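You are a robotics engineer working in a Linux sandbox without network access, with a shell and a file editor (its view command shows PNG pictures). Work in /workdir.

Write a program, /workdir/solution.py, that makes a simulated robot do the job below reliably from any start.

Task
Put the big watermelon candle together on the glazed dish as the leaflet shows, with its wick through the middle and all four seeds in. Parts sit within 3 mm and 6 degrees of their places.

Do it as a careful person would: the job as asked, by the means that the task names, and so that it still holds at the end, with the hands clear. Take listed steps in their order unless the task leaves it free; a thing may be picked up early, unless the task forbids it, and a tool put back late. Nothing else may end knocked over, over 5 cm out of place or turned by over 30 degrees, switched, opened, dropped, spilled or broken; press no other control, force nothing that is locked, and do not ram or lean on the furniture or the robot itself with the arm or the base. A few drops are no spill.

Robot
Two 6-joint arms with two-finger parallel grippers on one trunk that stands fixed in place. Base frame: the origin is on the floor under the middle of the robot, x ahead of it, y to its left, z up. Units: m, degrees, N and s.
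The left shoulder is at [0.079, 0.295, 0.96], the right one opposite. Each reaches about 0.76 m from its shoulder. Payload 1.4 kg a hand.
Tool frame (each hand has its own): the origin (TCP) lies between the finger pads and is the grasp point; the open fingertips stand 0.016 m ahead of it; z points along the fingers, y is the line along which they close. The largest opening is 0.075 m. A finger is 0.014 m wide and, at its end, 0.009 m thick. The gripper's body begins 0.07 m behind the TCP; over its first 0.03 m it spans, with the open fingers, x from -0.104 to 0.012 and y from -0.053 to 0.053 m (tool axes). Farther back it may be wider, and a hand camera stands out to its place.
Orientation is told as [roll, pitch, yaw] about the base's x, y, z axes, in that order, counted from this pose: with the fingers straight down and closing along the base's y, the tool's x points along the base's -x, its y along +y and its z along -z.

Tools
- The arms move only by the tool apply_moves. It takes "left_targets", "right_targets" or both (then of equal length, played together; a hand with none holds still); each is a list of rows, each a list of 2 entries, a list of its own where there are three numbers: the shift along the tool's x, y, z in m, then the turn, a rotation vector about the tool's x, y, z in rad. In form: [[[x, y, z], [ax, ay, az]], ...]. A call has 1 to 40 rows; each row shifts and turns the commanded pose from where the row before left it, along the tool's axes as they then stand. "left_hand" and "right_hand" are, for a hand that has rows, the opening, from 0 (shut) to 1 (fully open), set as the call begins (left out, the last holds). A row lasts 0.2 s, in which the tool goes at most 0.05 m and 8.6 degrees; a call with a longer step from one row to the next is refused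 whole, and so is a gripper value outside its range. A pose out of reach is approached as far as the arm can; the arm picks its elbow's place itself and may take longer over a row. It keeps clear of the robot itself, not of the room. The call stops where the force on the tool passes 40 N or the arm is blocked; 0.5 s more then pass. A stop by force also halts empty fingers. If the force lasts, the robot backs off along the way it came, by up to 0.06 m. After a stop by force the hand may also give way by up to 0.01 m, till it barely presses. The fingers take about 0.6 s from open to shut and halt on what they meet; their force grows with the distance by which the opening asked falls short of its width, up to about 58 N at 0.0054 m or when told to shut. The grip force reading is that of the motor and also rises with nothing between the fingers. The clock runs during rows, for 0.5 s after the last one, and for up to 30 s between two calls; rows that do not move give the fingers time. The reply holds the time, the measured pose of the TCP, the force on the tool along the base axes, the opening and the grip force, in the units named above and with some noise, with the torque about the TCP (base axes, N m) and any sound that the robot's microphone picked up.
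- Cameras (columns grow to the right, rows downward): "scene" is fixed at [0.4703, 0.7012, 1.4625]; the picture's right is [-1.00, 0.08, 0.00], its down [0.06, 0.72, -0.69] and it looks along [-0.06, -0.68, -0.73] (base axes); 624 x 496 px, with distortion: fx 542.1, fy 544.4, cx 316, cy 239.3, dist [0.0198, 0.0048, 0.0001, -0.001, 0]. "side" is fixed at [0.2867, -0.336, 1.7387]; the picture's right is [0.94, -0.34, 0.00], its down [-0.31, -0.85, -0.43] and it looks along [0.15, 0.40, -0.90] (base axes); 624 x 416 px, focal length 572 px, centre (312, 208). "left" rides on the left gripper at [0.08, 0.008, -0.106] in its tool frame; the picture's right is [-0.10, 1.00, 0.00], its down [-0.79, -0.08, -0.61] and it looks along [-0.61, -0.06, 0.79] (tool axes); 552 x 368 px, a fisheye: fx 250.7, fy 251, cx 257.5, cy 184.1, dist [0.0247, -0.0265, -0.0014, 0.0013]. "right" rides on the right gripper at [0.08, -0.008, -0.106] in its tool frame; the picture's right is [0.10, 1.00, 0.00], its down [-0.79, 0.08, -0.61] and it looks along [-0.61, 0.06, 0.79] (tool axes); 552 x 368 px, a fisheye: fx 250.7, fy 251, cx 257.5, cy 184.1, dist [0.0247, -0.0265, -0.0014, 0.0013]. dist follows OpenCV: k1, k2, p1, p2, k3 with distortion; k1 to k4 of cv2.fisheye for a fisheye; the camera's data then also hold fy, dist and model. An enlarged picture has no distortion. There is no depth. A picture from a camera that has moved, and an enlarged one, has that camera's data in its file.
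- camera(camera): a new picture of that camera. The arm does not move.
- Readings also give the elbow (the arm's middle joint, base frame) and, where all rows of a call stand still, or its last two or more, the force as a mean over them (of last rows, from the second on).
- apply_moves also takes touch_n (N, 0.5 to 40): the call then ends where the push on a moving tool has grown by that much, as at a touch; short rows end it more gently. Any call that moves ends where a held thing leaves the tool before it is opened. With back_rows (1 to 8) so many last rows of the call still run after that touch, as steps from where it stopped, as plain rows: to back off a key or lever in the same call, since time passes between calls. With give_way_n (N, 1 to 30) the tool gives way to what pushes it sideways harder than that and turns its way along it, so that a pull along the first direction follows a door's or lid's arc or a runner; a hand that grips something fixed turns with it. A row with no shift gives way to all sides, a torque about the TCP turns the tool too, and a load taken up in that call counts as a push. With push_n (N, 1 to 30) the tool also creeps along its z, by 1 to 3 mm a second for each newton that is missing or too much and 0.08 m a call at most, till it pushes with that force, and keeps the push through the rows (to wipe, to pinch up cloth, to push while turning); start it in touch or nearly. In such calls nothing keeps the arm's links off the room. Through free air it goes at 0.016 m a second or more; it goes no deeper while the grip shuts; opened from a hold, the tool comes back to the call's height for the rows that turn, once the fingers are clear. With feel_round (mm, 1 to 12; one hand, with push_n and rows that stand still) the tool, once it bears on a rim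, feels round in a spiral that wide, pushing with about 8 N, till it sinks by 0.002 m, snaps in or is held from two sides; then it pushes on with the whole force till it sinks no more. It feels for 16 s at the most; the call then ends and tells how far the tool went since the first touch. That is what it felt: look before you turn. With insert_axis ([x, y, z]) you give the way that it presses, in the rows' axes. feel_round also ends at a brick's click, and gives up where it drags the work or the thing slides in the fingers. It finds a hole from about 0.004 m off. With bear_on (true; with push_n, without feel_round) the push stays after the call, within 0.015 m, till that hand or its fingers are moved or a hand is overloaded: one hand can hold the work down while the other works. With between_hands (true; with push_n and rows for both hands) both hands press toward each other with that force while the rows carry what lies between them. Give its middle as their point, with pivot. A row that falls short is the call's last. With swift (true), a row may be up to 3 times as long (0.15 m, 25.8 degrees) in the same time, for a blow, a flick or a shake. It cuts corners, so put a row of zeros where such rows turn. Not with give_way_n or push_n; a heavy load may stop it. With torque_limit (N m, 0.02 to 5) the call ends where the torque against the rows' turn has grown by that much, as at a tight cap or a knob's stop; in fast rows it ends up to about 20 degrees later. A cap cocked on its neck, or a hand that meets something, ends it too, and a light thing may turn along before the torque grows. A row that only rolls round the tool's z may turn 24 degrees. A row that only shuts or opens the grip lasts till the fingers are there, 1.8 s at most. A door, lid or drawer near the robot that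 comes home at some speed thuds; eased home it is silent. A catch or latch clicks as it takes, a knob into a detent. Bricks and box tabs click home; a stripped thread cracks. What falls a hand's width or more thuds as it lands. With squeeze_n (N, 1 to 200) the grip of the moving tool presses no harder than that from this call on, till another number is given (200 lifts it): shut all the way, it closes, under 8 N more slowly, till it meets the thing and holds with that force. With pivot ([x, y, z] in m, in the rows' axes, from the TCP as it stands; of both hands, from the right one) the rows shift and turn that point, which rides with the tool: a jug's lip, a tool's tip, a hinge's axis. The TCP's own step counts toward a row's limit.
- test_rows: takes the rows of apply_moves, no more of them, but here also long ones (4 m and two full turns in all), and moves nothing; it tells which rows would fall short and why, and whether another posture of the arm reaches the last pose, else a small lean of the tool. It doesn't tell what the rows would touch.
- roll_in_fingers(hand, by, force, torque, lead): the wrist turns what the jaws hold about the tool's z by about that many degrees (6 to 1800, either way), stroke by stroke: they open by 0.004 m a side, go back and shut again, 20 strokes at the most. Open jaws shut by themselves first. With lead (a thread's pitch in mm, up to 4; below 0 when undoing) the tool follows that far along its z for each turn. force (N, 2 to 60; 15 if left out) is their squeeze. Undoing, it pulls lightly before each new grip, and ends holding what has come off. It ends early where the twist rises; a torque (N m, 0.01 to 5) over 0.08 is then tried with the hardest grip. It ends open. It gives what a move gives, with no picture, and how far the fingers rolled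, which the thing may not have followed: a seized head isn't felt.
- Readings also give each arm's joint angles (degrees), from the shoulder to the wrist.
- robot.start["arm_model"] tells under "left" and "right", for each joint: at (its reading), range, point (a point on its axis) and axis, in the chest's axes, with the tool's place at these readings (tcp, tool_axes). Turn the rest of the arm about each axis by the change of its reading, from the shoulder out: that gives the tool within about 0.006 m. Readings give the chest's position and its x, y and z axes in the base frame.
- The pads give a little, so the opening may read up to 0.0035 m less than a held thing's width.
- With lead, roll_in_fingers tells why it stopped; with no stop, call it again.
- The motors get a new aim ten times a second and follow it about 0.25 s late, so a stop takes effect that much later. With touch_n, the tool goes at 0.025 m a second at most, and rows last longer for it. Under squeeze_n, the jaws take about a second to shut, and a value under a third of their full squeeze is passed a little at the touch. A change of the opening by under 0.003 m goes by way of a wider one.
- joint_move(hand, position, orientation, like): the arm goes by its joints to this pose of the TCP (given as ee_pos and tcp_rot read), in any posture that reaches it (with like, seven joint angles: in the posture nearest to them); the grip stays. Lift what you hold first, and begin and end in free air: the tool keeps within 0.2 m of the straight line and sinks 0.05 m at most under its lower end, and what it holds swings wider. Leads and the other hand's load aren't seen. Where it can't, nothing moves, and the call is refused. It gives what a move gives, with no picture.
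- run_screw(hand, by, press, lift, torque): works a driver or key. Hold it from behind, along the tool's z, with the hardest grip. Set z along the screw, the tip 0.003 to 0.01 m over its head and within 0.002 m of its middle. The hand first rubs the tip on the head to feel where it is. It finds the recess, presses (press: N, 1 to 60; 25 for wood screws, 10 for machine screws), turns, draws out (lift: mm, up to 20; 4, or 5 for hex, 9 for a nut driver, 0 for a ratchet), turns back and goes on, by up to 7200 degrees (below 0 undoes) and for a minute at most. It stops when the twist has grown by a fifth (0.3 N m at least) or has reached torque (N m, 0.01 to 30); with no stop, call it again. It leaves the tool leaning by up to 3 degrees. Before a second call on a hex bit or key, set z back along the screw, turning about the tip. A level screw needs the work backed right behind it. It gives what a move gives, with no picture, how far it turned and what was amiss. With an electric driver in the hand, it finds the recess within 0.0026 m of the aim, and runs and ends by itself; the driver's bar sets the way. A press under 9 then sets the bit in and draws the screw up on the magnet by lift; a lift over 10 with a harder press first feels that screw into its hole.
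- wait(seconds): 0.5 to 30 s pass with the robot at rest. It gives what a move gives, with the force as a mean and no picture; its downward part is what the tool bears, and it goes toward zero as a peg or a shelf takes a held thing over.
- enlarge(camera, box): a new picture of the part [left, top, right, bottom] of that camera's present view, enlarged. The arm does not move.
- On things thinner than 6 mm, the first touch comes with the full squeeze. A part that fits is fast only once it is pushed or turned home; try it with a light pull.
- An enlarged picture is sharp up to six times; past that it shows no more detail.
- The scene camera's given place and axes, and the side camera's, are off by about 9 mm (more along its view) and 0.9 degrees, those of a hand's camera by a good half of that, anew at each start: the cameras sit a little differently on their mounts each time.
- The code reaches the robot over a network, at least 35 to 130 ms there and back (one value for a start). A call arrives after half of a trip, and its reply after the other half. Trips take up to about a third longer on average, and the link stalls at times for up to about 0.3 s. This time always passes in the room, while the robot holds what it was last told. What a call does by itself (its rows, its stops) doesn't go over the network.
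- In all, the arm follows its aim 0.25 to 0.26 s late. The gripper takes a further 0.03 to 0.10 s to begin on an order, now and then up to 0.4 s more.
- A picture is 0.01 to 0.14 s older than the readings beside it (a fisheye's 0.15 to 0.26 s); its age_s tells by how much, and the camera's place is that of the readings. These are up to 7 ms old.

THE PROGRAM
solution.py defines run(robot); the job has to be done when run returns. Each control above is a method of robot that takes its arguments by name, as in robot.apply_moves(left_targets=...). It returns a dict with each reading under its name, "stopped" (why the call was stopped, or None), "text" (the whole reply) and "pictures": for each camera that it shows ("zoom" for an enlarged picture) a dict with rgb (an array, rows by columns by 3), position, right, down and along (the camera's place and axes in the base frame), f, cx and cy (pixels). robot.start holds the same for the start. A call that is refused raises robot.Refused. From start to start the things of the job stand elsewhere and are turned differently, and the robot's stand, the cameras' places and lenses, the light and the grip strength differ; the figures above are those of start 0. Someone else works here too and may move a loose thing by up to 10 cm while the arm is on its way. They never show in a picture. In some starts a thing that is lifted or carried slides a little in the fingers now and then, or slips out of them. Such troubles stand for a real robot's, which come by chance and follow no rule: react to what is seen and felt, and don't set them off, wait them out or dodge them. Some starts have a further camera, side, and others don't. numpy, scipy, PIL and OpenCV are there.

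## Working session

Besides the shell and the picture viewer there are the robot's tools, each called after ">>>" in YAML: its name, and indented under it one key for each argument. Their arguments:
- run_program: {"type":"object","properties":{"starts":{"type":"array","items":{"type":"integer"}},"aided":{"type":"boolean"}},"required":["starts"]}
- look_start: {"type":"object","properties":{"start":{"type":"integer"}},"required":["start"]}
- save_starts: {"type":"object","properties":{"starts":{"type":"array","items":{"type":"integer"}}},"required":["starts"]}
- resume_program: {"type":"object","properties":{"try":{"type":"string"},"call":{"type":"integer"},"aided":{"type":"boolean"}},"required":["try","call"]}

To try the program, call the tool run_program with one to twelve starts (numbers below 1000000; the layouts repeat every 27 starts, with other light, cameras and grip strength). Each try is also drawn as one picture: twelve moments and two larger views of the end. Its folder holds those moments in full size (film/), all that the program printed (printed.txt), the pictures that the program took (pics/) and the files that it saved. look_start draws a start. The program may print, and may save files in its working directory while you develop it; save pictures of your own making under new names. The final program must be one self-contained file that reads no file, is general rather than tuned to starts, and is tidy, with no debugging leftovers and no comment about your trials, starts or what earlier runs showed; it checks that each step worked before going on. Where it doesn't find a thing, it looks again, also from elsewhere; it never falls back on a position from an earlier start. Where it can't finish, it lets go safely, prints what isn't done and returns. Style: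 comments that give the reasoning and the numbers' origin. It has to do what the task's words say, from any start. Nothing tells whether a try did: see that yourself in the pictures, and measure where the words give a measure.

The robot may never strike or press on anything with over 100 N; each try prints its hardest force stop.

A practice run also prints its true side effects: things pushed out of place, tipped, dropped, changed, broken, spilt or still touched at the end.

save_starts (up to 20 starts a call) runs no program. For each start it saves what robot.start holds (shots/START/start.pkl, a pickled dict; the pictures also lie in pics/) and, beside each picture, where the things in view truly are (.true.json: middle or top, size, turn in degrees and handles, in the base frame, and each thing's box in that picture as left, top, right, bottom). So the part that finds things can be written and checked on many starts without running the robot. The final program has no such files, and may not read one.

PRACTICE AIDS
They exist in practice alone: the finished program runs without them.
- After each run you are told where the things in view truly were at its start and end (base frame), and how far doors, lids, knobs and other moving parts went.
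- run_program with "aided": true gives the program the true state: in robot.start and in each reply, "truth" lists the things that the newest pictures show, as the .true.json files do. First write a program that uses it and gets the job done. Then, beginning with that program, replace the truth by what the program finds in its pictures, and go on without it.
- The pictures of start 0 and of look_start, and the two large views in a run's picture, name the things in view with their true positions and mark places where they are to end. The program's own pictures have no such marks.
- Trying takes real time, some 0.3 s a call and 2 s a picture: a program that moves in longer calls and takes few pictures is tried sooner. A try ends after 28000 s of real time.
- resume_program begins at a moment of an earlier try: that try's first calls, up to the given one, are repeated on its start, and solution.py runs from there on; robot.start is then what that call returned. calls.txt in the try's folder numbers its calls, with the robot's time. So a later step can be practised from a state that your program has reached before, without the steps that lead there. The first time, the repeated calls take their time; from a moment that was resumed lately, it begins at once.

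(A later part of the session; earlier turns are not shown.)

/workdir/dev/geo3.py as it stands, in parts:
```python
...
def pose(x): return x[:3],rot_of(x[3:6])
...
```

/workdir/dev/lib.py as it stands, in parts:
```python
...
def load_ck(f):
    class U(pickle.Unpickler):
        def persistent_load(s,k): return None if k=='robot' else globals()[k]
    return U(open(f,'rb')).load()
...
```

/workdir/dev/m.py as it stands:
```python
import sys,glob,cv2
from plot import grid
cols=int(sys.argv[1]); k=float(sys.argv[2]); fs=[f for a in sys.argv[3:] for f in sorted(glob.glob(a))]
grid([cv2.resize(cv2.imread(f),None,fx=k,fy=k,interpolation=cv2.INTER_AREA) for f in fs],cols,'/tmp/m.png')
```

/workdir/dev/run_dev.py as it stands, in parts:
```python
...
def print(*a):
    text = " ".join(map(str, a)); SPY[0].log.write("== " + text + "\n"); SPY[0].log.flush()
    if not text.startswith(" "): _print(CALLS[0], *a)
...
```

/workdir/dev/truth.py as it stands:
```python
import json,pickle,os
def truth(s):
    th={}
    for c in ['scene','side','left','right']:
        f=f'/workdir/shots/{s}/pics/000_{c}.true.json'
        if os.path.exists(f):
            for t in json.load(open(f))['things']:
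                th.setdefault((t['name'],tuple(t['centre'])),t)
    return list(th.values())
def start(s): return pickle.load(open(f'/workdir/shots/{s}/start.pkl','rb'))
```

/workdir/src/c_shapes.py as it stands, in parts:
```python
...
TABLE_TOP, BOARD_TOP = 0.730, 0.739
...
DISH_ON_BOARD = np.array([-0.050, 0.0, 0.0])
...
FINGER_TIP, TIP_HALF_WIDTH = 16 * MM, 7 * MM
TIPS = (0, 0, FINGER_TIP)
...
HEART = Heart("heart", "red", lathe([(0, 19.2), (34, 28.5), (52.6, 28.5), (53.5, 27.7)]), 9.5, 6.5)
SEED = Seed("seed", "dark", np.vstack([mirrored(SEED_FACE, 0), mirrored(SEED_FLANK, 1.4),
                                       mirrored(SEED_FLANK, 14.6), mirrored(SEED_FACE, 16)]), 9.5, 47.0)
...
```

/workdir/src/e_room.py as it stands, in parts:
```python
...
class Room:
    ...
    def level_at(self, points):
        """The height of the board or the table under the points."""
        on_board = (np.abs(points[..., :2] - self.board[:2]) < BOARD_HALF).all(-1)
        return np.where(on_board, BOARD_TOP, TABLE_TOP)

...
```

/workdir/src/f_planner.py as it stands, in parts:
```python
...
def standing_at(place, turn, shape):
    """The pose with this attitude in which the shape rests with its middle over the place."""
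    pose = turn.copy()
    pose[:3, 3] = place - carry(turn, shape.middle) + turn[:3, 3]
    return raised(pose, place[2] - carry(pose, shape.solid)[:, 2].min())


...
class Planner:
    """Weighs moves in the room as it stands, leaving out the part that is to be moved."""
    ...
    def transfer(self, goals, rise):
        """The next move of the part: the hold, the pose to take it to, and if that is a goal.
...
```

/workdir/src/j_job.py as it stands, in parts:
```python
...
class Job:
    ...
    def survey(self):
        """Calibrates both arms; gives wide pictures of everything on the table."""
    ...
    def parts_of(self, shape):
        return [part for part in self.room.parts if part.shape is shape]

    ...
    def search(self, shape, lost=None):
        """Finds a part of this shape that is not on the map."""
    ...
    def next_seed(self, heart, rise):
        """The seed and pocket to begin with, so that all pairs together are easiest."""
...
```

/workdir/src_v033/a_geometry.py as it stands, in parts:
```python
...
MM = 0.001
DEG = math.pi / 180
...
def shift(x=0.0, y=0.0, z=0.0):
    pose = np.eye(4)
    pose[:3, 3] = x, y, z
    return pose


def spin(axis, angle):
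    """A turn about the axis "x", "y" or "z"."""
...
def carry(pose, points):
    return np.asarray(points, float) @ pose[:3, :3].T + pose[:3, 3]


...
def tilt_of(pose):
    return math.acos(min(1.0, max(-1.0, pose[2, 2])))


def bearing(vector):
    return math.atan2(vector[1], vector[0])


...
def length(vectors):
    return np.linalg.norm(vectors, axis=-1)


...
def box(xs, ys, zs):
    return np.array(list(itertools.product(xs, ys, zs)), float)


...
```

```bash
cd /workdir/runs/034_start103; cat ../../dev/cl.sh; sh ../../dev/cl.sh 400 480 190; ls | grep -E "fit_04[0-9]{2}.*jpg" | tr '\n' ' '
```

```text
# cl.sh from to : short call log
awk -v a=$1 -v b=$2 '/^[0-9]/{n=$1} n>=a && n<=b' calls.log | sed -E 's/apply_moves _call<(_command<_land<_spy_land<)?//; s/<(mount|run|<module>)[^ ]*//; s/ t=[0-9.]+//; s/, /,/g; s/ +/ /g' | cut -c1-${3:-130}
400 enlarge zoom<_close_in<take<move_one<_spy_move<advance 
401 open_to<take<move_one<_spy_move<advance left n=3 p=[0.4055,-0.0552,0.7665] F=[1.1,-2.2,-0.6] w=0.0072 g=41.2 
402 step<rise left n=13 p=[0.4043,-0.054,0.7845] F=[2.7,-4.2,-0.5] w=0.0072 g=40.9 
 turn 0.0 -2.4 0.0 2.1 0.0 0.0 miss -0.04 0.22 0.03 0.05 0.05 -0.03 mm [-0.8 0.6 -1.9]
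403 enlarge zoom<take<move_one<_spy_move<advance<_spy_advance 
404 glide<_travel left n=10 p=[0.4066,-0.054,0.8769] F=[3.7,-4.1,1.0] w=0.0071 g=40.9 
 turn 0.1 -4.6 -12.1 16.7 0.0 -0.1 miss 0.03 -0.39 0.28 -0.29 0.14 -0.29 mm [ 1. -0.2 2.1]
405 glide<_travel left n=11 p=[0.4722,0.0581,0.8722] F=[1.9,-2.6,0.1] w=0.0071 g=40.6 
 turn 15.3 -8.8 16.7 -7.9 -0.3 -15.2 miss -0.02 0.17 -0.07 -0.02 0.06 -0.07 mm [ 0.2 -0.1 -0.9]
406 glide<_travel left n=10 p=[0.5066,0.0371,0.852] F=[0.9,-0.2,-0.6] w=0.0071 g=41.3 
 turn 0.6 12.8 -18.8 5.7 -0.1 -0.5 miss -0.02 0.33 -0.67 0.46 0.05 -0.19 mm [ 0.4 -0.5 0.3]
407 enlarge zoom<_line_up<put<move_one<_spy_move<advance 
408 step<settle left n=13 p=[0.5036,0.0388,0.8422] F=[-4.2,3.4,-0.7] w=0.0071 g=40.8 
 turn 0.0 1.0 0.7 0.0 0.0 0.0 miss -0.06 -0.07 0.90 0.05 0.02 -0.01 mm [-3.4 2. -3.6]
409 step<settle left n=13 p=[0.509,0.0345,0.8496] F=[0.4,-0.3,0.4] w=0.0071 g=40.7 
 turn 0.0 0.0 -0.9 0.0 0.0 -0.7 miss -0.00 -0.01 -0.69 0.03 -0.02 0.05 mm [ 2.2 -1.8 3.3]
410 step<settle left n=12 p=[0.5044,0.0385,0.8432] F=[-2.4,3.1,-1.5] w=0.0071 g=41.1 
 turn 0.0 0.0 0.7 0.0 0.0 0.0 miss 0.04 -0.02 0.75 -0.00 0.00 0.01 mm [-2.3 2.3 -3.3]
411 step<settle left n=9 p=[0.5088,0.0355,0.849] F=[-0.8,0.8,0.1] w=0.0071 g=41.1 
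 turn 0.0 0.0 -0.7 0.0 0.0 0.0 miss 0.03 0.01 -0.53 0.02 0.00 0.02 mm [ 1.8 -1.1 2.3]
412 step<settle left n=16 p=[0.5068,0.0364,0.8467] F=[2.9,-2.9,0.8] w=0.0071 g=40.7 
 turn 0.0 0.7 0.0 0.0 -0.7 2.6 miss -0.02 -0.19 0.15 -0.13 -0.10 -0.18 mm [ 0. -0.6 0.9]
413 step<settle left n=12 p=[0.5076,0.0365,0.8472] F=[3.4,-2.6,-0.2] w=0.0071 g=41.3 
 turn 0.0 0.0 0.0 0.0 0.7 -0.7 miss 0.00 -0.03 0.00 0.03 0.03 -0.24 mm [ 0.1 -0. 0.2]
414 sink<_swing_in left n=11 p=[0.5054,0.0379,0.8389] F=[3.2,-2.1,1.1] w=0.0071 g=40.8 
 turn 0.0 1.1 0.0 0.0 0.0 0.0 miss -0.01 -0.37 0.33 -0.10 -0.06 0.01 mm [-0.3 -0. 1.6]
415 sink<_swing_in left n=8 p=[0.5051,0.038,0.8349] F=[-0.5,1.0,1.0] w=0.0071 g=40.9 
 turn 0.0 0.7 0.0 0.0 0.0 0.0 miss -0.04 -0.16 -0.11 -0.09 0.09 -0.00 mm [ 0.9 -0.8 2. ]
== short -0.4 [-1.4 1.2 -0.4 1.1 1.6 0.9]
416 open_to<withdraw<let_go<put<move_one left n=3 p=[0.5051,0.038,0.835] F=[-0.2,0.1,-0.8] w=0.0159 g=0.0 
417 step<rise left n=14 p=[0.5052,0.0389,0.8538] F=[2.8,-2.0,-0.1] w=0.0159 g=0.0 
 turn 0.0 -3.3 1.7 0.0 0.0 0.0 miss 0.08 0.19 -0.05 -0.18 0.02 0.02 mm [ 0.9 0.3 -1.3]
418 enlarge zoom<check_seats<move_one<_spy_move<advance<_spy_advance 
== seed ('0.75',array([0. ,0.4,0. ,0.1,0.1,0.7]))
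== move seed
419 joint_move take_aim<take<move_one<_spy_move<advance<_spy_advance 
420 open_to<take<move_one<_spy_move<advance left n=3 p=[0.5049,0.0389,0.8536] F=[0.1,-0.2,-0.7] w=0.0297 g=0.1 
421 glide<_travel left n=14 p=[0.4264,0.0847,0.8523] F=[1.5,-0.6,0.4] w=0.0297 g=0.1 
 turn -1.5 -23.2 41.1 -17.7 -0.0 1.5 miss -0.12 0.08 0.11 -0.21 0.00 0.42 mm [-0.6 -0.6 -1. ]
422 glide<_travel left n=33 p=[0.6766,0.1507,0.8247] F=[0.5,-1.0,-0.9] w=0.0297 g=0.1 
 turn 22.3 32.3 -47.3 -24.9 7.0 114.4 miss 0.05 0.02 0.38 0.02 -0.02 -0.15 mm [-1.5 1.1 -2.7]
423 glide<_travel left n=9 p=[0.6897,0.1463,0.7652] F=[-3.5,0.5,-0.5] w=0.0297 g=0.0 
 turn -0.0 11.5 -9.8 -2.2 0.0 0.1 miss -0.01 -0.39 1.16 -0.35 0.07 0.23 mm [-2.3 0.6 -2.5]
424 camera look<look<_close_in<take<move_one<_spy_move 
425 enlarge zoom<_close_in<take<move_one<_spy_move<advance 
426 step<settle left n=15 p=[0.6973,0.1463,0.7695] F=[0.4,-0.7,-0.1] w=0.0297 g=0.0 
 turn 0.7 0.0 0.0 -1.6 -1.9 -1.8 miss -0.02 -0.15 0.14 -0.37 0.05 0.02 mm [ 1.2 -0.4 1.6]
427 step<settle left n=14 p=[0.6946,0.1471,0.7489] F=[-5.4,1.3,-0.1] w=0.0297 g=0.0 
 turn 0.0 3.6 -2.9 0.0 0.0 0.0 miss 0.00 -0.68 0.94 0.22 -0.00 0.00 mm [-2.3 0.7 0.9]
428 step<settle left n=14 p=[0.6967,0.1461,0.7512] F=[4.6,-0.9,-1.1] w=0.0297 g=0.1 
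 turn 0.0 0.0 0.7 -1.2 0.0 0.0 miss -0.04 -0.36 0.03 0.24 0.05 0.01 mm [ 0.2 -0.4 3.2]
429 enlarge zoom<_close_in<take<move_one<_spy_move<advance 
430 step<settle left n=12 p=[0.6966,0.1468,0.7483] F=[8.5,-2.7,-0.8] w=0.0297 g=0.5 
 turn 0.0 0.0 0.7 0.7 0.0 0.7 miss 0.08 -0.18 0.38 -0.52 -0.04 -0.25 mm [1. 0.7 0.7]
431 sink<sink_till_borne left n=9 p=[0.6965,0.1469,0.7478] F=[3.5,-2.4,1.7] w=0.0301 g=0.0 
 turn 0.0 0.8 0.0 0.0 0.0 0.0 miss 0.01 -0.75 0.02 -0.06 -0.02 -0.04 mm [ 2.9 -0.8 8.3]
432 open_to<take<move_one<_spy_move<advance left n=3 p=[0.6997,0.1455,0.7527] F=[0.4,0.6,0.4] w=0.0102 g=0.5 stopped in row 1 (left hand): the force on the tool passed its limit at 40 N (the
== the left arm was stopped: stopped in row 1 (left hand): the force on the tool passed its limit at 40 N (the readings are from after the stop); the commanded pose is now the measured one
433 joint_move take_aim<recover<advance<_spy_advance<build 
434 open_to<withdraw<recover<advance<_spy_advance left n=3 p=[0.6999,0.1458,0.7529] F=[0.4,-0.6,-0.1] w=0.0215 g=0.0 
435 step<rise left n=12 p=[0.7016,0.1456,0.7717] F=[4.6,-0.4,-0.5] w=0.0215 g=0.0 
 turn 0.0 -1.6 0.0 1.7 0.0 -0.2 miss 0.03 -0.37 0.02 -0.25 -0.02 0.16 mm [ 2. -0.4 4.5]
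436 joint_move take_aim<recover<advance<_spy_advance<build 
437 open_to<views<examine<bring_map_up_to_date<advance left n=3 p=[0.7016,0.1458,0.7714] F=[0.4,0.1,0.6] w=0.0751 g=0.0 
438 glide<_travel left n=8 p=[0.6904,0.1484,0.7834] F=[6.4,-1.1,0.2] w=0.0751 g=0.0 
 turn -0.1 -6.4 9.5 -3.1 -0.0 0.0 miss 0.02 0.10 0.19 0.21 -0.01 0.21 mm [-1.8 0.6 -2.9]
439 glide<_travel left n=12 p=[0.6741,0.1682,0.7863] F=[0.4,0.0,0.1] w=0.0751 g=0.0 
 turn 6.1 -8.3 16.3 -8.0 -25.5 -28.1 miss 0.03 0.10 -0.41 0.12 0.24 0.07 mm [1.5 0.7 1.3]
440 glide<_travel left n=7 p=[0.6734,0.1675,0.7776] F=[0.9,-0.3,0.0] w=0.0751 g=0.1 
 turn -0.0 0.5 0.6 -1.0 -0.2 -0.1 miss -0.02 0.42 -0.59 0.23 0.16 0.04 mm [ 0.9 0.1 -1.2]
441 camera look<look<examine<bring_map_up_to_date<advance<_spy_advance 
442 enlarge zoom<examine<bring_map_up_to_date<advance<_spy_advance<build 
443 glide<_travel left n=7 p=[0.6726,0.1681,0.7917] F=[-1.9,0.3,-0.4] w=0.0751 g=0.0 
 turn 0.0 -1.5 -0.6 2.2 0.1 0.0 miss 0.01 -0.14 0.44 -0.31 -0.01 0.15 mm [-0.7 0.1 -0.7]
444 glide<_travel left n=12 p=[0.6644,0.1455,0.7934] F=[5.5,-1.6,-0.6] w=0.0751 g=0.0 
 turn -7.2 -0.8 1.6 -1.4 25.9 26.6 miss -0.05 0.11 -0.19 0.08 -0.06 -0.12 mm [ 0.2 -0.7 -0.1]
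445 glide<_travel left n=7 p=[0.6633,0.1465,0.7769] F=[-1.2,0.5,-0.2] w=0.0751 g=0.1 
 turn 0.0 1.3 0.7 -2.0 0.1 0.1 miss -0.02 0.43 -0.33 0.29 0.14 0.06 mm [-0.7 0.3 -3. ]
446 camera look<look<examine<bring_map_up_to_date<advance<_spy_advance 
447 enlarge zoom<examine<bring_map_up_to_date<advance<_spy_advance<build 
== move seed
== there is no way to take the seed
448 joint_move take_aim<recover<advance<_spy_advance<build 
449 open_to<withdraw<recover<advance<_spy_advance left n=3 p=[0.6642,0.1463,0.7785] F=[3.3,-0.6,0.3] w=0.0751 g=0.0 
450 joint_move take_aim<recover<advance<_spy_advance<build 
451 glide<_travel left n=7 p=[0.6642,0.1472,0.7944] F=[3.4,-0.9,-0.7] w=0.0751 g=0.0 
 turn 0.0 -1.5 -0.6 2.2 -0.0 -0.0 miss 0.08 -0.25 0.30 -0.19 -0.05 -0.16 mm [0.1 0.9 1.1]
452 glide<_travel left n=12 p=[0.6734,0.1664,0.789] F=[2.6,0.0,-0.7] w=0.0751 g=0.0 
 turn 7.0 1.4 -2.4 1.4 -26.1 -26.7 miss -0.07 0.42 -0.36 0.46 0.14 0.19 mm [-1.2 -0.3 -3.2]
453 glide<_travel left n=7 p=[0.6741,0.1671,0.7761] F=[0.1,-0.6,-0.3] w=0.0751 g=0.0 
 turn 0.1 0.9 0.9 -2.4 -0.1 -0.2 miss 0.07 0.43 -0.46 0.40 -0.18 -0.14 mm [-0.4 0.4 -2.5]
454 camera look<look<examine<bring_map_up_to_date<advance<_spy_advance 
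455 enlarge zoom<examine<bring_map_up_to_date<advance<_spy_advance<build 
456 glide<_travel left n=7 p=[0.6738,0.1663,0.7909] F=[-1.6,1.1,-0.7] w=0.0751 g=0.1 
 turn -0.0 -1.5 -0.6 2.2 0.1 0.0 miss -0.04 -0.16 0.45 -0.51 -0.06 0.19 mm [-0.1 -0.7 0. ]
457 glide<_travel left n=12 p=[0.6656,0.1456,0.7907] F=[0.4,0.0,-0.6] w=0.0751 g=0.0 
 turn -7.1 -0.7 1.5 -1.5 26.3 26.7 miss 0.01 -0.02 0.34 -0.28 -0.00 0.07 mm [-0.6 0.2 -1.3]
458 glide<_travel left n=7 p=[0.6657,0.1457,0.7787] F=[0.6,0.3,0.2] w=0.0751 g=0.1 
 turn -0.0 1.3 0.2 -1.5 0.0 -0.1 miss 0.01 -0.01 0.26 -0.24 0.00 -0.15 mm [-0.4 0.3 -0.9]
459 camera look<look<examine<bring_map_up_to_date<advance<_spy_advance 
460 enlarge zoom<examine<bring_map_up_to_date<advance<_spy_advance<build 
== move seed
461 joint_move take_aim<take<move_one<_spy_move<advance<_spy_advance 
462 open_to<take<move_one<_spy_move<advance left n=3 p=[0.6662,0.1453,0.78] F=[0.8,-0.8,-0.5] w=0.0381 g=0.0 
463 glide<_travel left n=10 p=[0.6864,0.1469,0.7832] F=[-7.1,2.9,-0.6] w=0.0381 g=0.1 
 turn 0.4 8.7 -19.2 12.7 1.4 2.5 miss 0.07 -0.06 -0.09 0.07 -0.11 -0.02 mm [0.5 0.4 1. ]
464 glide<_travel left n=8 p=[0.695,0.1438,0.7668] F=[3.7,-1.4,-0.5] w=0.0381 g=0.1 
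 turn -0.0 7.0 -10.5 3.6 0.1 -0.0 miss -0.04 -0.08 0.28 -0.10 0.07 0.01 mm [-0.6 -0.1 -0.7]
465 camera look<look<_close_in<take<move_one<_spy_move 
466 enlarge zoom<_close_in<take<move_one<_spy_move<advance 
467 step<settle left n=17 p=[0.6962,0.1463,0.7646] F=[2.0,-1.3,0.3] w=0.0381 g=0.1 
 turn 0.8 0.0 0.0 0.7 -3.1 -2.0 miss 0.10 -0.10 0.52 -0.12 -0.11 -0.11 mm [-1.1 1.3 -2. ]
468 step<settle left n=19 p=[0.6996,0.1442,0.7559] F=[4.2,-0.8,-0.3] w=0.0381 g=0.2 
 turn 0.0 0.0 4.5 -5.7 -0.7 0.0 miss -0.07 -0.46 -0.61 0.52 0.21 -0.01 mm [ 2.4 -0.8 8. ]
469 step<settle left n=12 p=[0.6967,0.1457,0.7481] F=[3.5,-0.8,-0.6] w=0.0381 g=0.0 
 turn 0.0 0.7 0.0 0.0 -0.7 0.0 miss 0.10 -0.32 0.62 -0.28 0.02 0.01 mm [-0.3 1.3 0.1]
470 enlarge zoom<_close_in<take<move_one<_spy_move<advance 
471 sink<sink_till_borne left n=9 p=[0.6967,0.1458,0.7472] F=[-7.0,1.7,2.8] w=0.0381 g=0.1 
 turn 0.0 0.8 0.0 0.0 0.0 0.0 miss -0.00 -0.58 -0.28 0.12 0.05 0.00 mm [ 2.9 -0.7 7.9]
472 open_to<take<move_one<_spy_move<advance left n=3 p=[0.6994,0.1447,0.7515] F=[-1.2,-0.1,0.7] w=0.0 g=40.6 stopped in row 3 (left hand): the held thing left the tool; the commanded pose is
== the left arm was stopped: stopped in row 3 (left hand): the held thing left the tool; the commanded pose is now the measured one
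473 joint_move take_aim<recover<advance<_spy_advance<build 
474 open_to<withdraw<recover<advance<_spy_advance left n=3 p=[0.6993,0.1446,0.7515] F=[0.3,-0.7,0.4] w=0.0101 g=0.0 
475 step<rise left n=12 p=[0.7003,0.1441,0.771] F=[1.2,-0.3,-0.4] w=0.0101 g=0.1 
 turn 0.0 -1.9 0.0 1.9 0.0 -0.1 miss -0.02 -0.22 0.08 -0.24 -0.02 0.06 mm [ 1.1 -0.6 2.5]
476 joint_move take_aim<recover<advance<_spy_advance<build 
477 open_to<views<examine<bring_map_up_to_date<advance left n=3 p=[0.7003,0.1441,0.7708] F=[-0.3,0.2,0.0] w=0.0747 g=0.0 
478 glide<_travel left n=8 p=[0.6964,0.1455,0.8019] F=[-1.9,1.1,0.7] w=0.0747 g=0.0 
 turn 0.0 -5.0 3.2 1.7 -0.0 -0.0 miss 0.06 -0.10 0.01 -0.09 -0.24 -0.05 mm [ 0.5 -0.1 1.1]
479 glide<_travel left n=28 p=[0.6445,0.165,0.7975] F=[-0.9,0.7,-0.6] w=0.0747 g=0.0 
 turn 0.6 -15.9 30.3 0.5 -17.2 -115.6 miss 0.04 0.15 0.28 0.45 0.04 0.28 mm [-3.5 1.6 -4.4]
480 glide<_travel left n=11 p=[0.6842,0.1546,0.7883] F=[3.5,-0.4,-1.2] w=0.0747 g=0.0 
 turn 0.1 12.6 -23.5 9.9 -0.1 -0.4 miss -0.00 0.42 -0.11 0.62 -0.11 -0.01 mm [-2.9 0.4 -5.2]
fit_0400_1433_seed__refit.jpg fit_0403_1436_seed_shift.jpg fit_0407_1436_seed_shift.jpg fit_0407_1437_heart__refit.jpg fit_0418_1438_dish_seated_fit.jpg fit_0418_1439_heart_seated_fit.jpg fit_0418_1440_seed_seated_fit.jpg fit_0425_1442_seed__refit.jpg fit_0425_1443_seed__refit.jpg fit_0425_1444_seed__refit.jpg fit_0425_1445_seed__refit.jpg fit_0425_1446_seed__refit.jpg fit_0425_1447_seed__refit.jpg fit_0429_1448_seed__refit.jpg fit_0429_1449_seed__refit.jpg fit_0429_1450_seed__refit.jpg fit_0429_1451_seed__refit.jpg fit_0429_1452_seed__refit.jpg fit_0429_1453_seed__refit.jpg fit_0442_1742_seed_recognise.jpg fit_0447_2175_seed_recognise.jpg fit_0455_2464_seed_recognise.jpg fit_0460_2897_seed_recognise.jpg fit_0466_2899_seed__refit.jpg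 fit_0466_2900_seed__refit.jpg fit_0466_2901_seed__refit.jpg fit_0466_2902_seed__refit.jpg fit_0466_2903_seed__refit.jpg fit_0466_2904_seed__refit.jpg fit_0470_2905_seed__refit.jpg fit_0470_2906_seed__refit.jpg fit_0470_2907_seed__refit.jpg fit_0470_2908_seed__refit.jpg fit_0470_2909_seed__refit.jpg fit_0470_2910_seed__refit.jpg fit_0482_3127_seed_recognise.jpg fit_0487_3129_dish_follow_dish.jpg fit_0488_3345_seed_recognise.jpg fit_0493_3634_seed_recognise.jpg fit_0498_3851_seed_recognise.jpg 
```

```bash
cd /workdir/dev; R=../runs/034_start103; python3 m.py 4 1.0 "$R/fit_0425_1442*.jpg" "$R/fit_0429_1448*.jpg" "$R/fit_0442*recognise.jpg" "$R/fit_0447*recognise.jpg" "$R/fit_0466_2899*.jpg" "$R/fit_0470_2905*.jpg" "$R/fit_0482*recognise.jpg" "$R/fit_0493*recognise.jpg"; python3 tr.py $R 150 520 seed | cut -c1-170 | grep -v "0\.[345]" | head -60; cat tr.py
```

```text
182 recognise 0.98 est [396 -88 747] t0 y115 true [395 -88 747] t0 y117
185 recognise 0.81 est [395 -87 747] t0 y117 true [395 -88 747] t0 y117
188 recognise 0.73 est [ 418 -148  747] t0 y143 true [ 417 -148  747] t0 y145
191 recognise 0.91 est [ 418 -148  747] t2 y144 true [ 417 -148  747] t0 y145
196 recognise 0.90 est [ 598 -280  747] t0 y69 true [ 599 -282  747] t0 y71
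201 recognise 0.91 est [ 598 -282  747] t0 y72 true [ 599 -282  747] t0 y71
206 recognise 0.84 est [703 149 734] t92 y-86 true [704 147 733] t90 y91
212 recognise 0.93 est [704 147 733] t88 y92 true [704 147 733] t90 y91
217 recognise 0.89 est [706 146 733] t88 y92 true [704 147 733] t90 y91
230 eed_shift 0.00 est [395 -87 766] t1 y116 true [395 -88 766] t0 y116
234 eed_shift 0.00 est [472  44 833] t0 y134 true [472  44 833] t0 y134
252 eed_shift 0.00 est [ 415 -148  765] t1 y145 true [ 414 -150  764] t3 y145
257 eed_shift 0.00 est [473  18 835] t0 y-138 true [474  20 833] t3 y-138
267 eed_shift 0.00 est [474  19 834] t0 y-138 true [474  20 833] t3 y-139
276 eed_shift 0.00 est [475  20 835] t0 y-137 true [475  21 833] t3 y-137
299 recognise 0.71 est [ 426 -181  747] t0 y103 true [ 424 -182  747] t0 y103
302 recognise 0.78 est [ 425 -181  747] t0 y104 true [ 424 -182  747] t0 y103
313 eed_shift 0.00 est [ 425 -181  767] t1 y104 true [ 423 -182  766] t0 y103
325 recognise 0.98 est [398 -49 747] t0 y-153 true [398 -50 747] t0 y-152
330 recognise 1.00 est [398 -50 747] t0 y-152 true [398 -50 747] t0 y-152
344 eed_shift 0.00 est [397 -48 763] t1 y-152 true [396 -47 763] t0 y-152
348 eed_shift 0.00 est [473  19 835] t0 y-138 true [472  19 835] t1 y-138
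384 recognise 1.00 est [401 -49 747] t1 y42 true [399 -48 747] t0 y41
389 recognise 1.00 est [400 -48 747] t0 y41 true [399 -48 747] t0 y41
403 eed_shift 0.00 est [399 -48 765] t1 y41 true [399 -47 765] t0 y42
407 eed_shift 0.00 est [500  43 834] t0 y40 true [501  43 834] t1 y41
442 recognise 0.81 est [710 146 733] t88 y92 true [708 146 733] t90 y91
447 recognise 0.78 est [708 146 733] t90 y91 true [708 146 733] t90 y91
455 recognise 0.81 est [710 145 733] t88 y92 true [708 146 733] t90 y91
460 recognise 0.68 est [699 151 733] t89 y-138 true [708 146 733] t90 y91
488 recognise 0.76 est [729 143 736] t93 y-95 true [726 141 739] t134 y-106
493 recognise 0.75 est [729 138 738] t1 y-159 true [726 141 739] t134 y-106
498 recognise 0.00 est [729 138 738] t1 y-159 true [726 141 739] t134 y-106
506 recognise 0.73 est [729 139 738] t1 y-160 true [726 141 739] t134 y-106
511 recognise 0.00 est [729 139 738] t1 y-160 true [726 141 739] t134 y-106
517 recognise 0.69 est [730 140 738] t1 y-160 true [726 141 739] t134 y-106
520 recognise 0.00 est [730 140 738] t1 y-160 true [726 141 739] t134 y-106
# truth and belief of the loose seeds at each checkpoint
from lib import *
import os
R=sys.argv[1]; lo,hi=int(sys.argv[2]),int(sys.argv[3]); kind=sys.argv[4] if len(sys.argv)>4 else 'seed'
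S=pickle.load(open(R+'/survey.pkl','rb'))
d=S['board']+DISH_ON_BOARD-[t['centre'] for t in S['truth'] if 'dish' in t['name']][0]; d[2]=0
for f in sorted(glob.glob(R+'/fit_*.pkl')):
    n=int(os.path.basename(f)[4:8])
    if not lo<=n<=hi or kind not in f or not ('recognise' in f or 'shift' in f): continue
    F=pickle.load(open(f,'rb')); mid=carry(F['pose'],SH[kind].middle); T=[t for t in F['truth'] or [] if kind in t['name']]
    t=min(T,key=lambda t:length(np.array(t['centre'])+d-mid)) if T else None
    print(n,os.path.basename(f)[14:-4][-9:],f"{F.get('ok',0):.2f} est {np.round((mid-d)/MM).astype(int)} t{tilt_of(F['pose'])/DEG:.0f} y{wrapped(bearing(F['pose'][:,0])/DEG+180,360):.0f}", t and f"true {np.round(np.array(t['centre'])/MM).astype(int)} t{t['tilt']} y{t['yaw']:.0f}")
```

View /tmp/m.png

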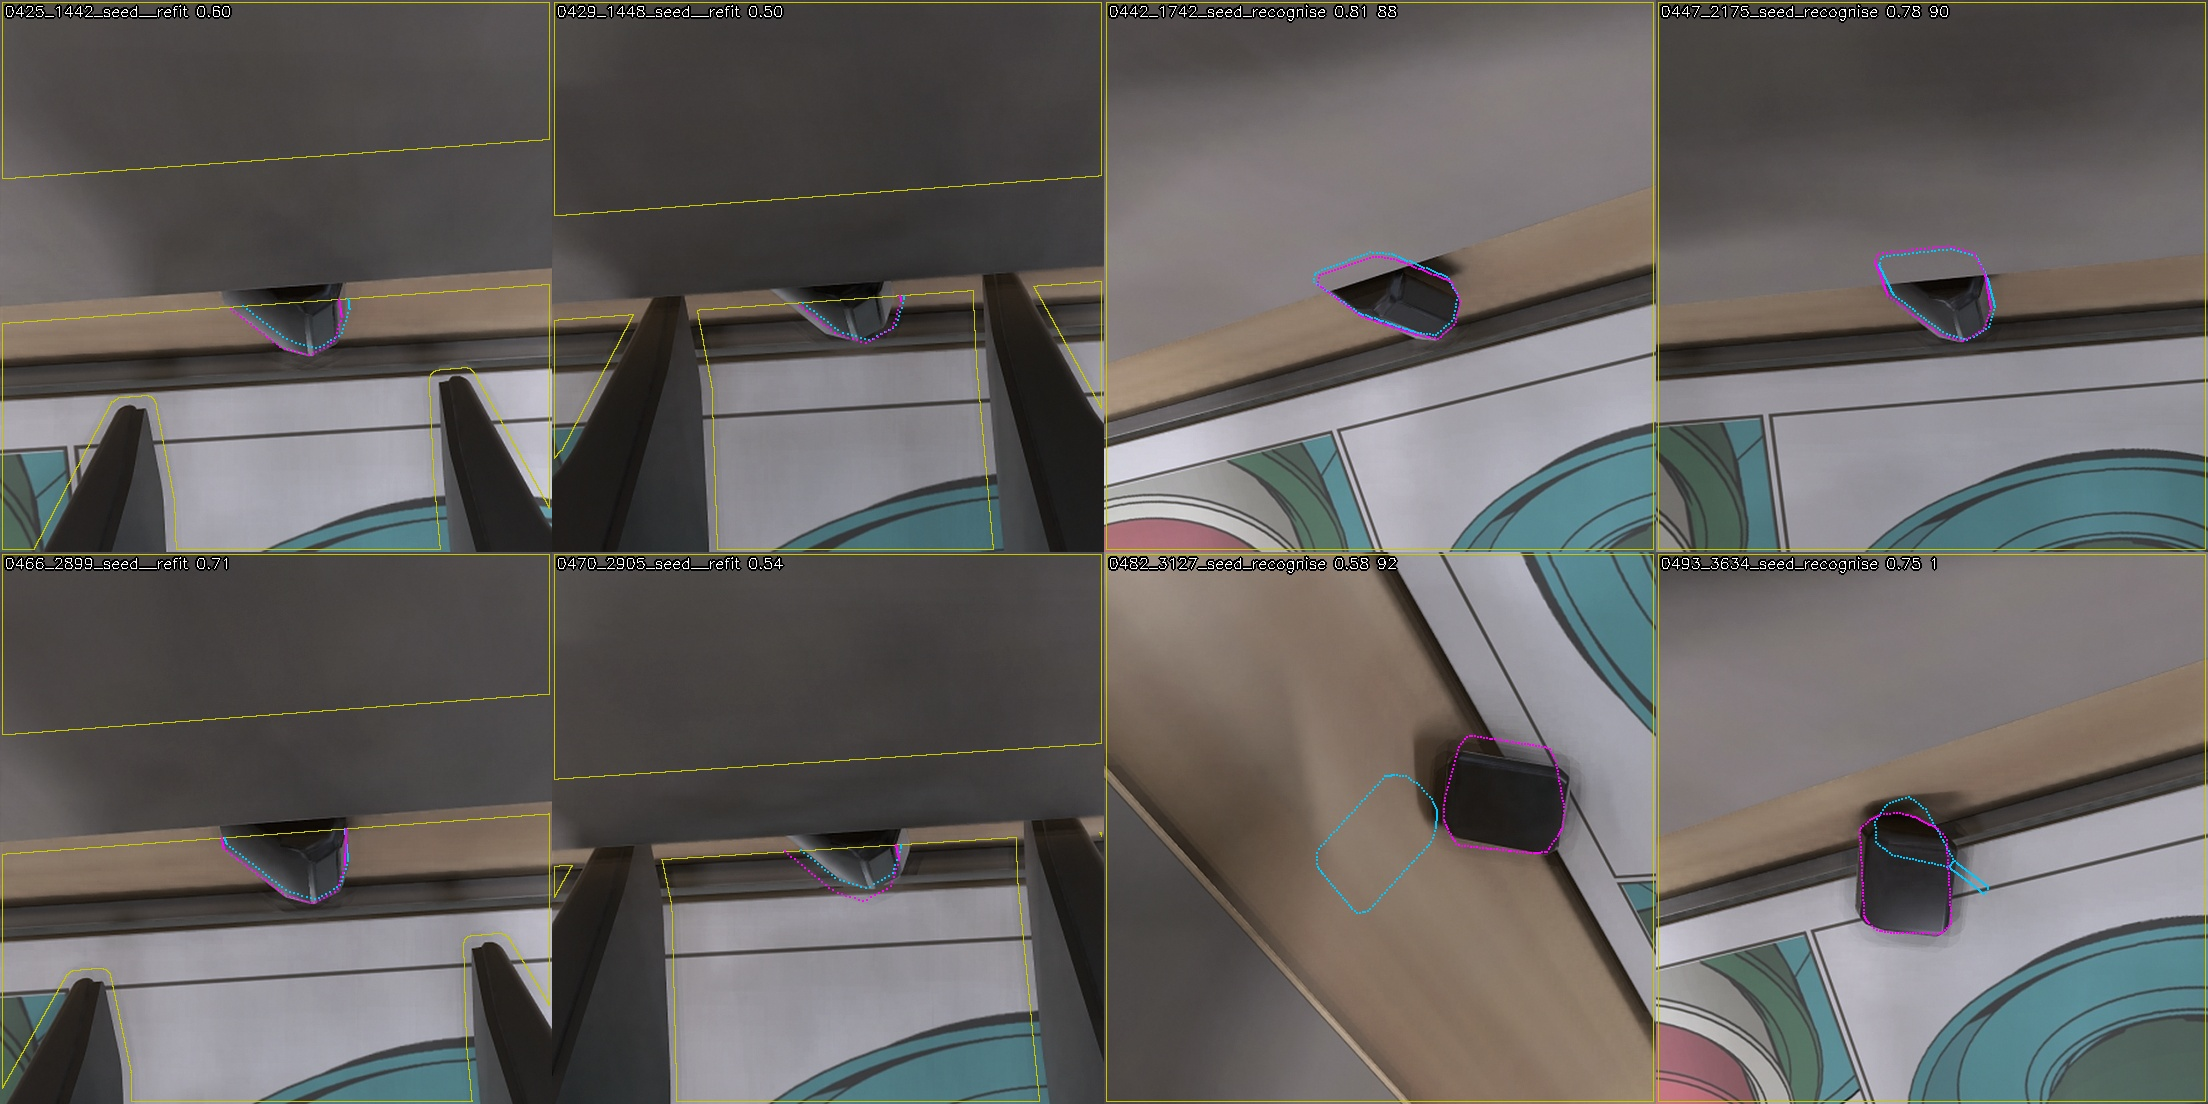

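```bash
cd /workdir/dev; cat > gr.py <<'E'
# fingertips at each closing on a lying seed
from lib import *
import os,re
for R in sys.argv[1:]:
    if not os.path.exists(R+'/lands.pkl'): continue
    L=pickle.load(open(R+'/lands.pkl','rb')); log=open(R+'/calls.log').read().split('\n'); cks=sorted(glob.glob(R+'/ck_*.pkl'))
    S=pickle.load(open(R+'/survey.pkl','rb')); d=S['board']+DISH_ON_BOARD-[t['centre'] for t in S['truth'] if 'dish' in t['name']][0]; d[2]=0
    rows=[l for l in log if re.match(r'\d',l)]
    for i,l in enumerate(rows):
        if 'open_to<take' in l and 'sink_till' in rows[i-1]:
            n=int(l.split()[0]); land=[x for x in L if x['call']<n][-1]
            nxt=[c for c in cks if int(os.path.basename(c)[3:7])>=n]
            job=load_ck(nxt[0] if nxt else cks[-1])[0]; arm=[a for a in job.arms if a.hand==land['hand']][0]
            tool=arm.calibration.tool(land['q'])
            fs=[f for f in sorted(glob.glob(R+'/fit_*_*.pkl')) if int(os.path.basename(f)[4:8])<n][-1]; F=pickle.load(open(fs,'rb'))
            if F['name']!='seed': continue
            T=[t for t in F['truth'] or [] if 'seed' in t['name']]; tips=carry(tool,TIPS)
            t=min(T,key=lambda t:length(np.array(t['centre'])+d-tips)); c=np.array(t['centre'])+d
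            w=float(re.search(r'w=([\d.]+)',rows[i-1]).group(1))
            cs=[carry(tool,box((-7*MM,7*MM),(s*w/2,),(FINGER_TIP,))) for s in (1,-1)]; low=[x[x[:,2].argmin()] for x in cs]
            lv=job.room.level_at(c)
            print(os.path.basename(R),n,'seed',np.array(t['centre']),'t',t['tilt'],'y',t['yaw'],'| corners',((low[0]+low[1])/2-c)[:2]/MM,'z',np.array([x[2]-lv for x in low])/MM,'lean %.0f'%(math.acos(-tool[2,2])/DEG),'close %.0f'%(bearing(tool[:,1])/DEG),'edge %.1f'%((tips[0]-job.room.board[0]-.155)/MM),'leaf %.1f'%((job.room.leaflet[0,3]-tips[0])/MM),re.search(r'w=.*',l).group(0)[:50])
E
export OMP_NUM_THREADS=1; python3 gr.py ../runs/02[4-9]* ../runs/03*
```

```text
Traceback (most recent call last):
  File "/workdir/dev/gr.py", line 7, in <module>
    S=pickle.load(open(R+'/survey.pkl','rb')); d=S['board']+DISH_ON_BOARD-[t['centre'] for t in S['truth'] if 'dish' in t['name']][0]; d[2]=0
                  ~~~~^^^^^^^^^^^^^^^^^^^^^^
FileNotFoundError: [Errno 2] No such file or directory: '../runs/027_start2/survey.pkl'
```

```bash
cd /workdir/dev; sed -i "s#if not os.path.exists(R+'/lands.pkl'): continue#if not os.path.exists(R+'/lands.pkl') or not os.path.exists(R+'/survey.pkl'): continue#" gr.py; export OMP_NUM_THREADS=1; python3 gr.py ../runs/02[4-9]* ../runs/03*
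```

```text
031_start11 352 seed [ 0.6  -0.08  0.74] t 0 y -130.0 | corners [-6.59 -0.95] z [3.64 3.47] lean 46 close 90 edge 8.3 leaf 31.6 w=0.007 g=41.8  
031_start7 404 seed [0.66 0.32 0.73] t 90 y -89.0 | corners [-12.64   0.68] z [0.93 0.5 ] lean 36 close 91 edge 14.1 leaf 33.9 w=0.0 g=21.3  
031_start7 430 seed [0.67 0.32 0.73] t 90 y -98.0 | corners [-7.56 -0.48] z [0.41 0.25] lean 45 close 84 edge 26.4 leaf 21.6 w=0.0131 g=27.5  
032_start38 482 seed [ 0.6  -0.08  0.74] t 0 y -130.0 | corners [-6.18 -0.26] z [3.93 3.45] lean 46 close 90 edge 8.7 leaf 31.4 w=0.0073 g=38.4  
032_start49 432 seed [0.7  0.15 0.73] t 90 y 91.0 | corners [-2.62  2.58] z [0.62 0.68] lean 46 close 90 edge 16.2 leaf 27.6 w=0.0132 g=31.2  
032_start49 458 seed [ 0.41 -0.07  0.74] t 90 y 59.0 | corners [-10.65   6.11] z [ 0.2  -0.54] lean 40 close 60 edge -285.1 leaf 328.9 w=0.0 g=2.4 stopped in row 2 (left hand): the held
032_start49 475 seed [ 0.41 -0.08  0.74] t 90 y 70.0 | corners [-7.74  3.78] z [-0.36  0.29] lean 49 close 71 edge -282.4 leaf 326.2 w=0.0137 g=30.7  
033_start70 307 seed [ 0.48 -0.02  0.74] t 90 y 64.0 | corners [-12.69   8.01] z [0.84 1.16] lean 6 close 64 edge -117.4 leaf 162.6 w=0.0085 g=29.8  
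033_start70 332 seed [ 0.48 -0.02  0.74] t 90 y 63.0 | corners [-8.11  5.54] z [0.31 0.28] lean 15 close 64 edge -112.1 leaf 157.2 w=0.0071 g=39.7  
033_start70 362 seed [ 0.48 -0.02  0.75] t 90 y -161.0 | corners [ 4.35 -8.77] z [1.02 0.41] lean 1 close 31 edge -108.2 leaf 153.4 w=0.0071 g=32.2  
033_start70 395 seed [ 0.48 -0.02  0.75] t 90 y -163.0 | corners [-2.68  3.1 ] z [0.25 0.57] lean 9 close -149 edge -116.3 leaf 161.4 w=0.0072 g=43.6  
033_start76 519 seed [0.7  0.15 0.73] t 90 y 91.0 | corners [-5.35 -1.54] z [1.65 1.63] lean 45 close 97 edge 13.5 leaf 30.4 w=0.0 g=41.0 stopped in row 2 (left hand): the hel
033_start76 687 seed [0.71 0.15 0.73] t 90 y -1.0 | corners [ 1.83 -0.74] z [0.34 1.43] lean 44 close 83 edge 25.8 leaf 18.1 w=0.0148 g=25.9  
033_start76 716 seed [ 0.41 -0.08  0.74] t 90 y 31.0 | corners [-6.46 11.65] z [-0.38 -0.89] lean 38 close 32 edge -287.6 leaf 331.5 w=0.0 g=8.7  
033_start76 742 seed [ 0.4  -0.08  0.74] t 90 y 44.0 | corners [-5.03  7.47] z [0.33 0.1 ] lean 45 close 44 edge -287.6 leaf 331.5 w=0.013 g=31.4  
034_start103 432 seed [0.7  0.15 0.73] t 90 y 91.0 | corners [-4.08  0.91] z [0.81 1.21] lean 43 close 91 edge 15.0 leaf 28.7 w=0.0102 g=0.5 stopped in row 1 (left hand): the f
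034_start103 472 seed [0.71 0.15 0.73] t 90 y 91.0 | corners [-8.19  0.68] z [0.05 0.89] lean 43 close 90 edge 14.9 leaf 28.8 w=0.0 g=40.6 stopped in row 3 (left hand): the hel
```

```bash
cd /workdir/dev; ls ../runs/034_start103/ck_* | head -20 | tr '\n' ' '; grep -n "def tool_turn" -A8 ../src/a_geometry.py; cat > plan4.py <<'E'
from lib import *
import time
job=load_ck('../runs/034_start103/ck_0418.pkl')[0]; room=job.room
seed=[p for p in job.parts_of(SEED) if p.base is None][0]; seed.doubted=False; heart=job.parts_of(HEART)[0]
for a in job.arms: a.mishaps=[]
def report(tag):
    t0=time.time(); part,goals=job.next_seed(heart,0.0165)
    try: hold,end,final=Planner(room,job.arms,seed).transfer(goals,0.0165)
    except Trouble as t: print(tag,t); return
    tool=seed.pose@hold.grip; c=carry(tool,box((-7*MM,7*MM),(0,),(FINGER_TIP,))); low=c[c[:,2].argmin()]
    print(tag,hold.arm.hand,'style',hold.style,'w %.1f cost %.1f'%(hold.width/MM,hold.cost),'corner',(low-seed.middle)[:2]@np.array([seed.pose[:2,2],[-seed.pose[1,2],seed.pose[0,2]]]).T/MM,'lean %.0f'%(math.acos(-tool[2,2])/DEG),'-> tilt %.0f lean %.0f'%(tilt_of(end)/DEG,math.acos(-(end@hold.grip)[2,2])/DEG),end[:2,3],'%.0fs'%(time.time()-t0))
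report('gutter'); p0=seed.pose
for dx in (4,8,-3): seed.pose=shift(x=dx*MM)@p0; report('gutter%+d'%dx)
for place in ([0.41,-0.08],[0.6,-0.15],[0.55,0.25]):
    for h in (0,45,90,135):
        seed.pose=standing_at(np.array(place+[BOARD_TOP]),spin('z',(h+90)*DEG)@SEED.fallen[0],SEED); report(f'{place} {h}')
E
export OMP_NUM_THREADS=1; python3 plan4.py
```

```text
../runs/034_start103/ck_0051.pkl ../runs/034_start103/ck_0083.pkl ../runs/034_start103/ck_0110.pkl ../runs/034_start103/ck_0146.pkl ../runs/034_start103/ck_0176.pkl ../runs/034_start103/ck_0239.pkl ../runs/034_start103/ck_0282.pkl ../runs/034_start103/ck_0296.pkl ../runs/034_start103/ck_0320.pkl ../runs/034_start103/ck_0358.pkl ../runs/034_start103/ck_0379.pkl ../runs/034_start103/ck_0418.pkl ../runs/034_start103/ck_0432.pkl ../runs/034_start103/ck_0447.pkl ../runs/034_start103/ck_0472.pkl ../runs/034_start103/ck_0498.pkl ../runs/034_start103/ck_0511.pkl ../runs/034_start103/ck_0520.pkl ../runs/034_start103/ck_0529.pkl ../runs/034_start103/ck_0716.pkl 131:def tool_turn(heading, pitch):
132-    """The fingers close along a level line and point toward the heading by the pitch."""
133-    return spin("z", heading) @ spin("y", -pitch) @ FINGERS_DOWN
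134-
135-
136-def tool_at(hand, q):
137-    """The tool's pose for the joint angles q."""
138-    forearm, wrist = q[1] + q[2] - ELBOW_KINK, q[1] + q[2] + q[3]
139-    out = (SHOULDER_OUT + UPPER_ARM * math.sin(q[1]) + FOREARM * math.sin(forearm)
gutter left style (-6, 0) w 14.1 cost 11.8 corner [ 8.75 -0.33] lean 43 -> tilt 8 lean 37 [0.41 0.13] 9s
gutter+4 left style (-6, 0) w 14.1 cost 12.7 corner [11.25 -0.33] lean 43 -> tilt 8 lean 37 [0.41 0.13] 7s
gutter+8 there is no way to take the seed
gutter-3 left style (-6, 0) w 14.1 cost 11.8 corner [ 6.26 -0.33] lean 43 -> tilt 8 lean 37 [0.41 0.13] 5s
[0.41, -0.08] 0 left style (-7, 0) w 14.1 cost 4.7 corner [12.11  0.32] lean 38 -> tilt 8 lean 44 [0.41 0.13] 8s
[0.41, -0.08] 45 left style (-6, 0) w 14.1 cost 5.7 corner [8.4  0.32] lean 45 -> tilt 8 lean 37 [0.41 0.13] 8s
[0.41, -0.08] 90 left style (-6, 0) w 14.1 cost 5.7 corner [8.4  0.32] lean 45 -> tilt 8 lean 37 [0.41 0.13] 10s
[0.41, -0.08] 135 right style (-5, 0) w 14.1 cost 7.3 corner [4.52 0.32] lean 53 -> tilt 8 lean 29 [ 0.41 -0.14] 8s
[0.6, -0.15] 0 right style None w 16.0 cost 5.3 corner [-0.    3.01] lean 30 -> tilt 90 lean 30 [ 0.41 -0.08] 19s
[0.6, -0.15] 45 right style (9, 0) w 14.1 cost 3.5 corner [13.93  0.32] lean 23 -> tilt 8 lean 59 [0.41 0.13] 9s
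[0.6, -0.15] 90 right style (-6, 0) w 14.1 cost 5.7 corner [10.9   0.32] lean 45 -> tilt 8 lean 37 [ 0.41 -0.14] 7s
[0.6, -0.15] 135 right style (-6, 0) w 14.1 cost 5.7 corner [10.9   0.32] lean 45 -> tilt 8 lean 37 [ 0.41 -0.14] 6s
[0.55, 0.25] 0 left style (-7, 0) w 14.1 cost 4.7 corner [12.11  0.32] lean 38 -> tilt 8 lean 44 [0.44 0.28] 6s
[0.55, 0.25] 45 left style (-7, 0) w 14.1 cost 4.7 corner [12.11  0.32] lean 38 -> tilt 8 lean 44 [0.44 0.28] 9s
[0.55, 0.25] 90 left style (-7, 0) w 14.1 cost 4.7 corner [12.11  0.32] lean 38 -> tilt 8 lean 44 [0.44 0.28] 7s
[0.55, 0.25] 135 left style (-7, 0) w 14.1 cost 4.7 corner [12.11  0.32] lean 38 -> tilt 8 lean 44 [0.44 0.28] 9s
```

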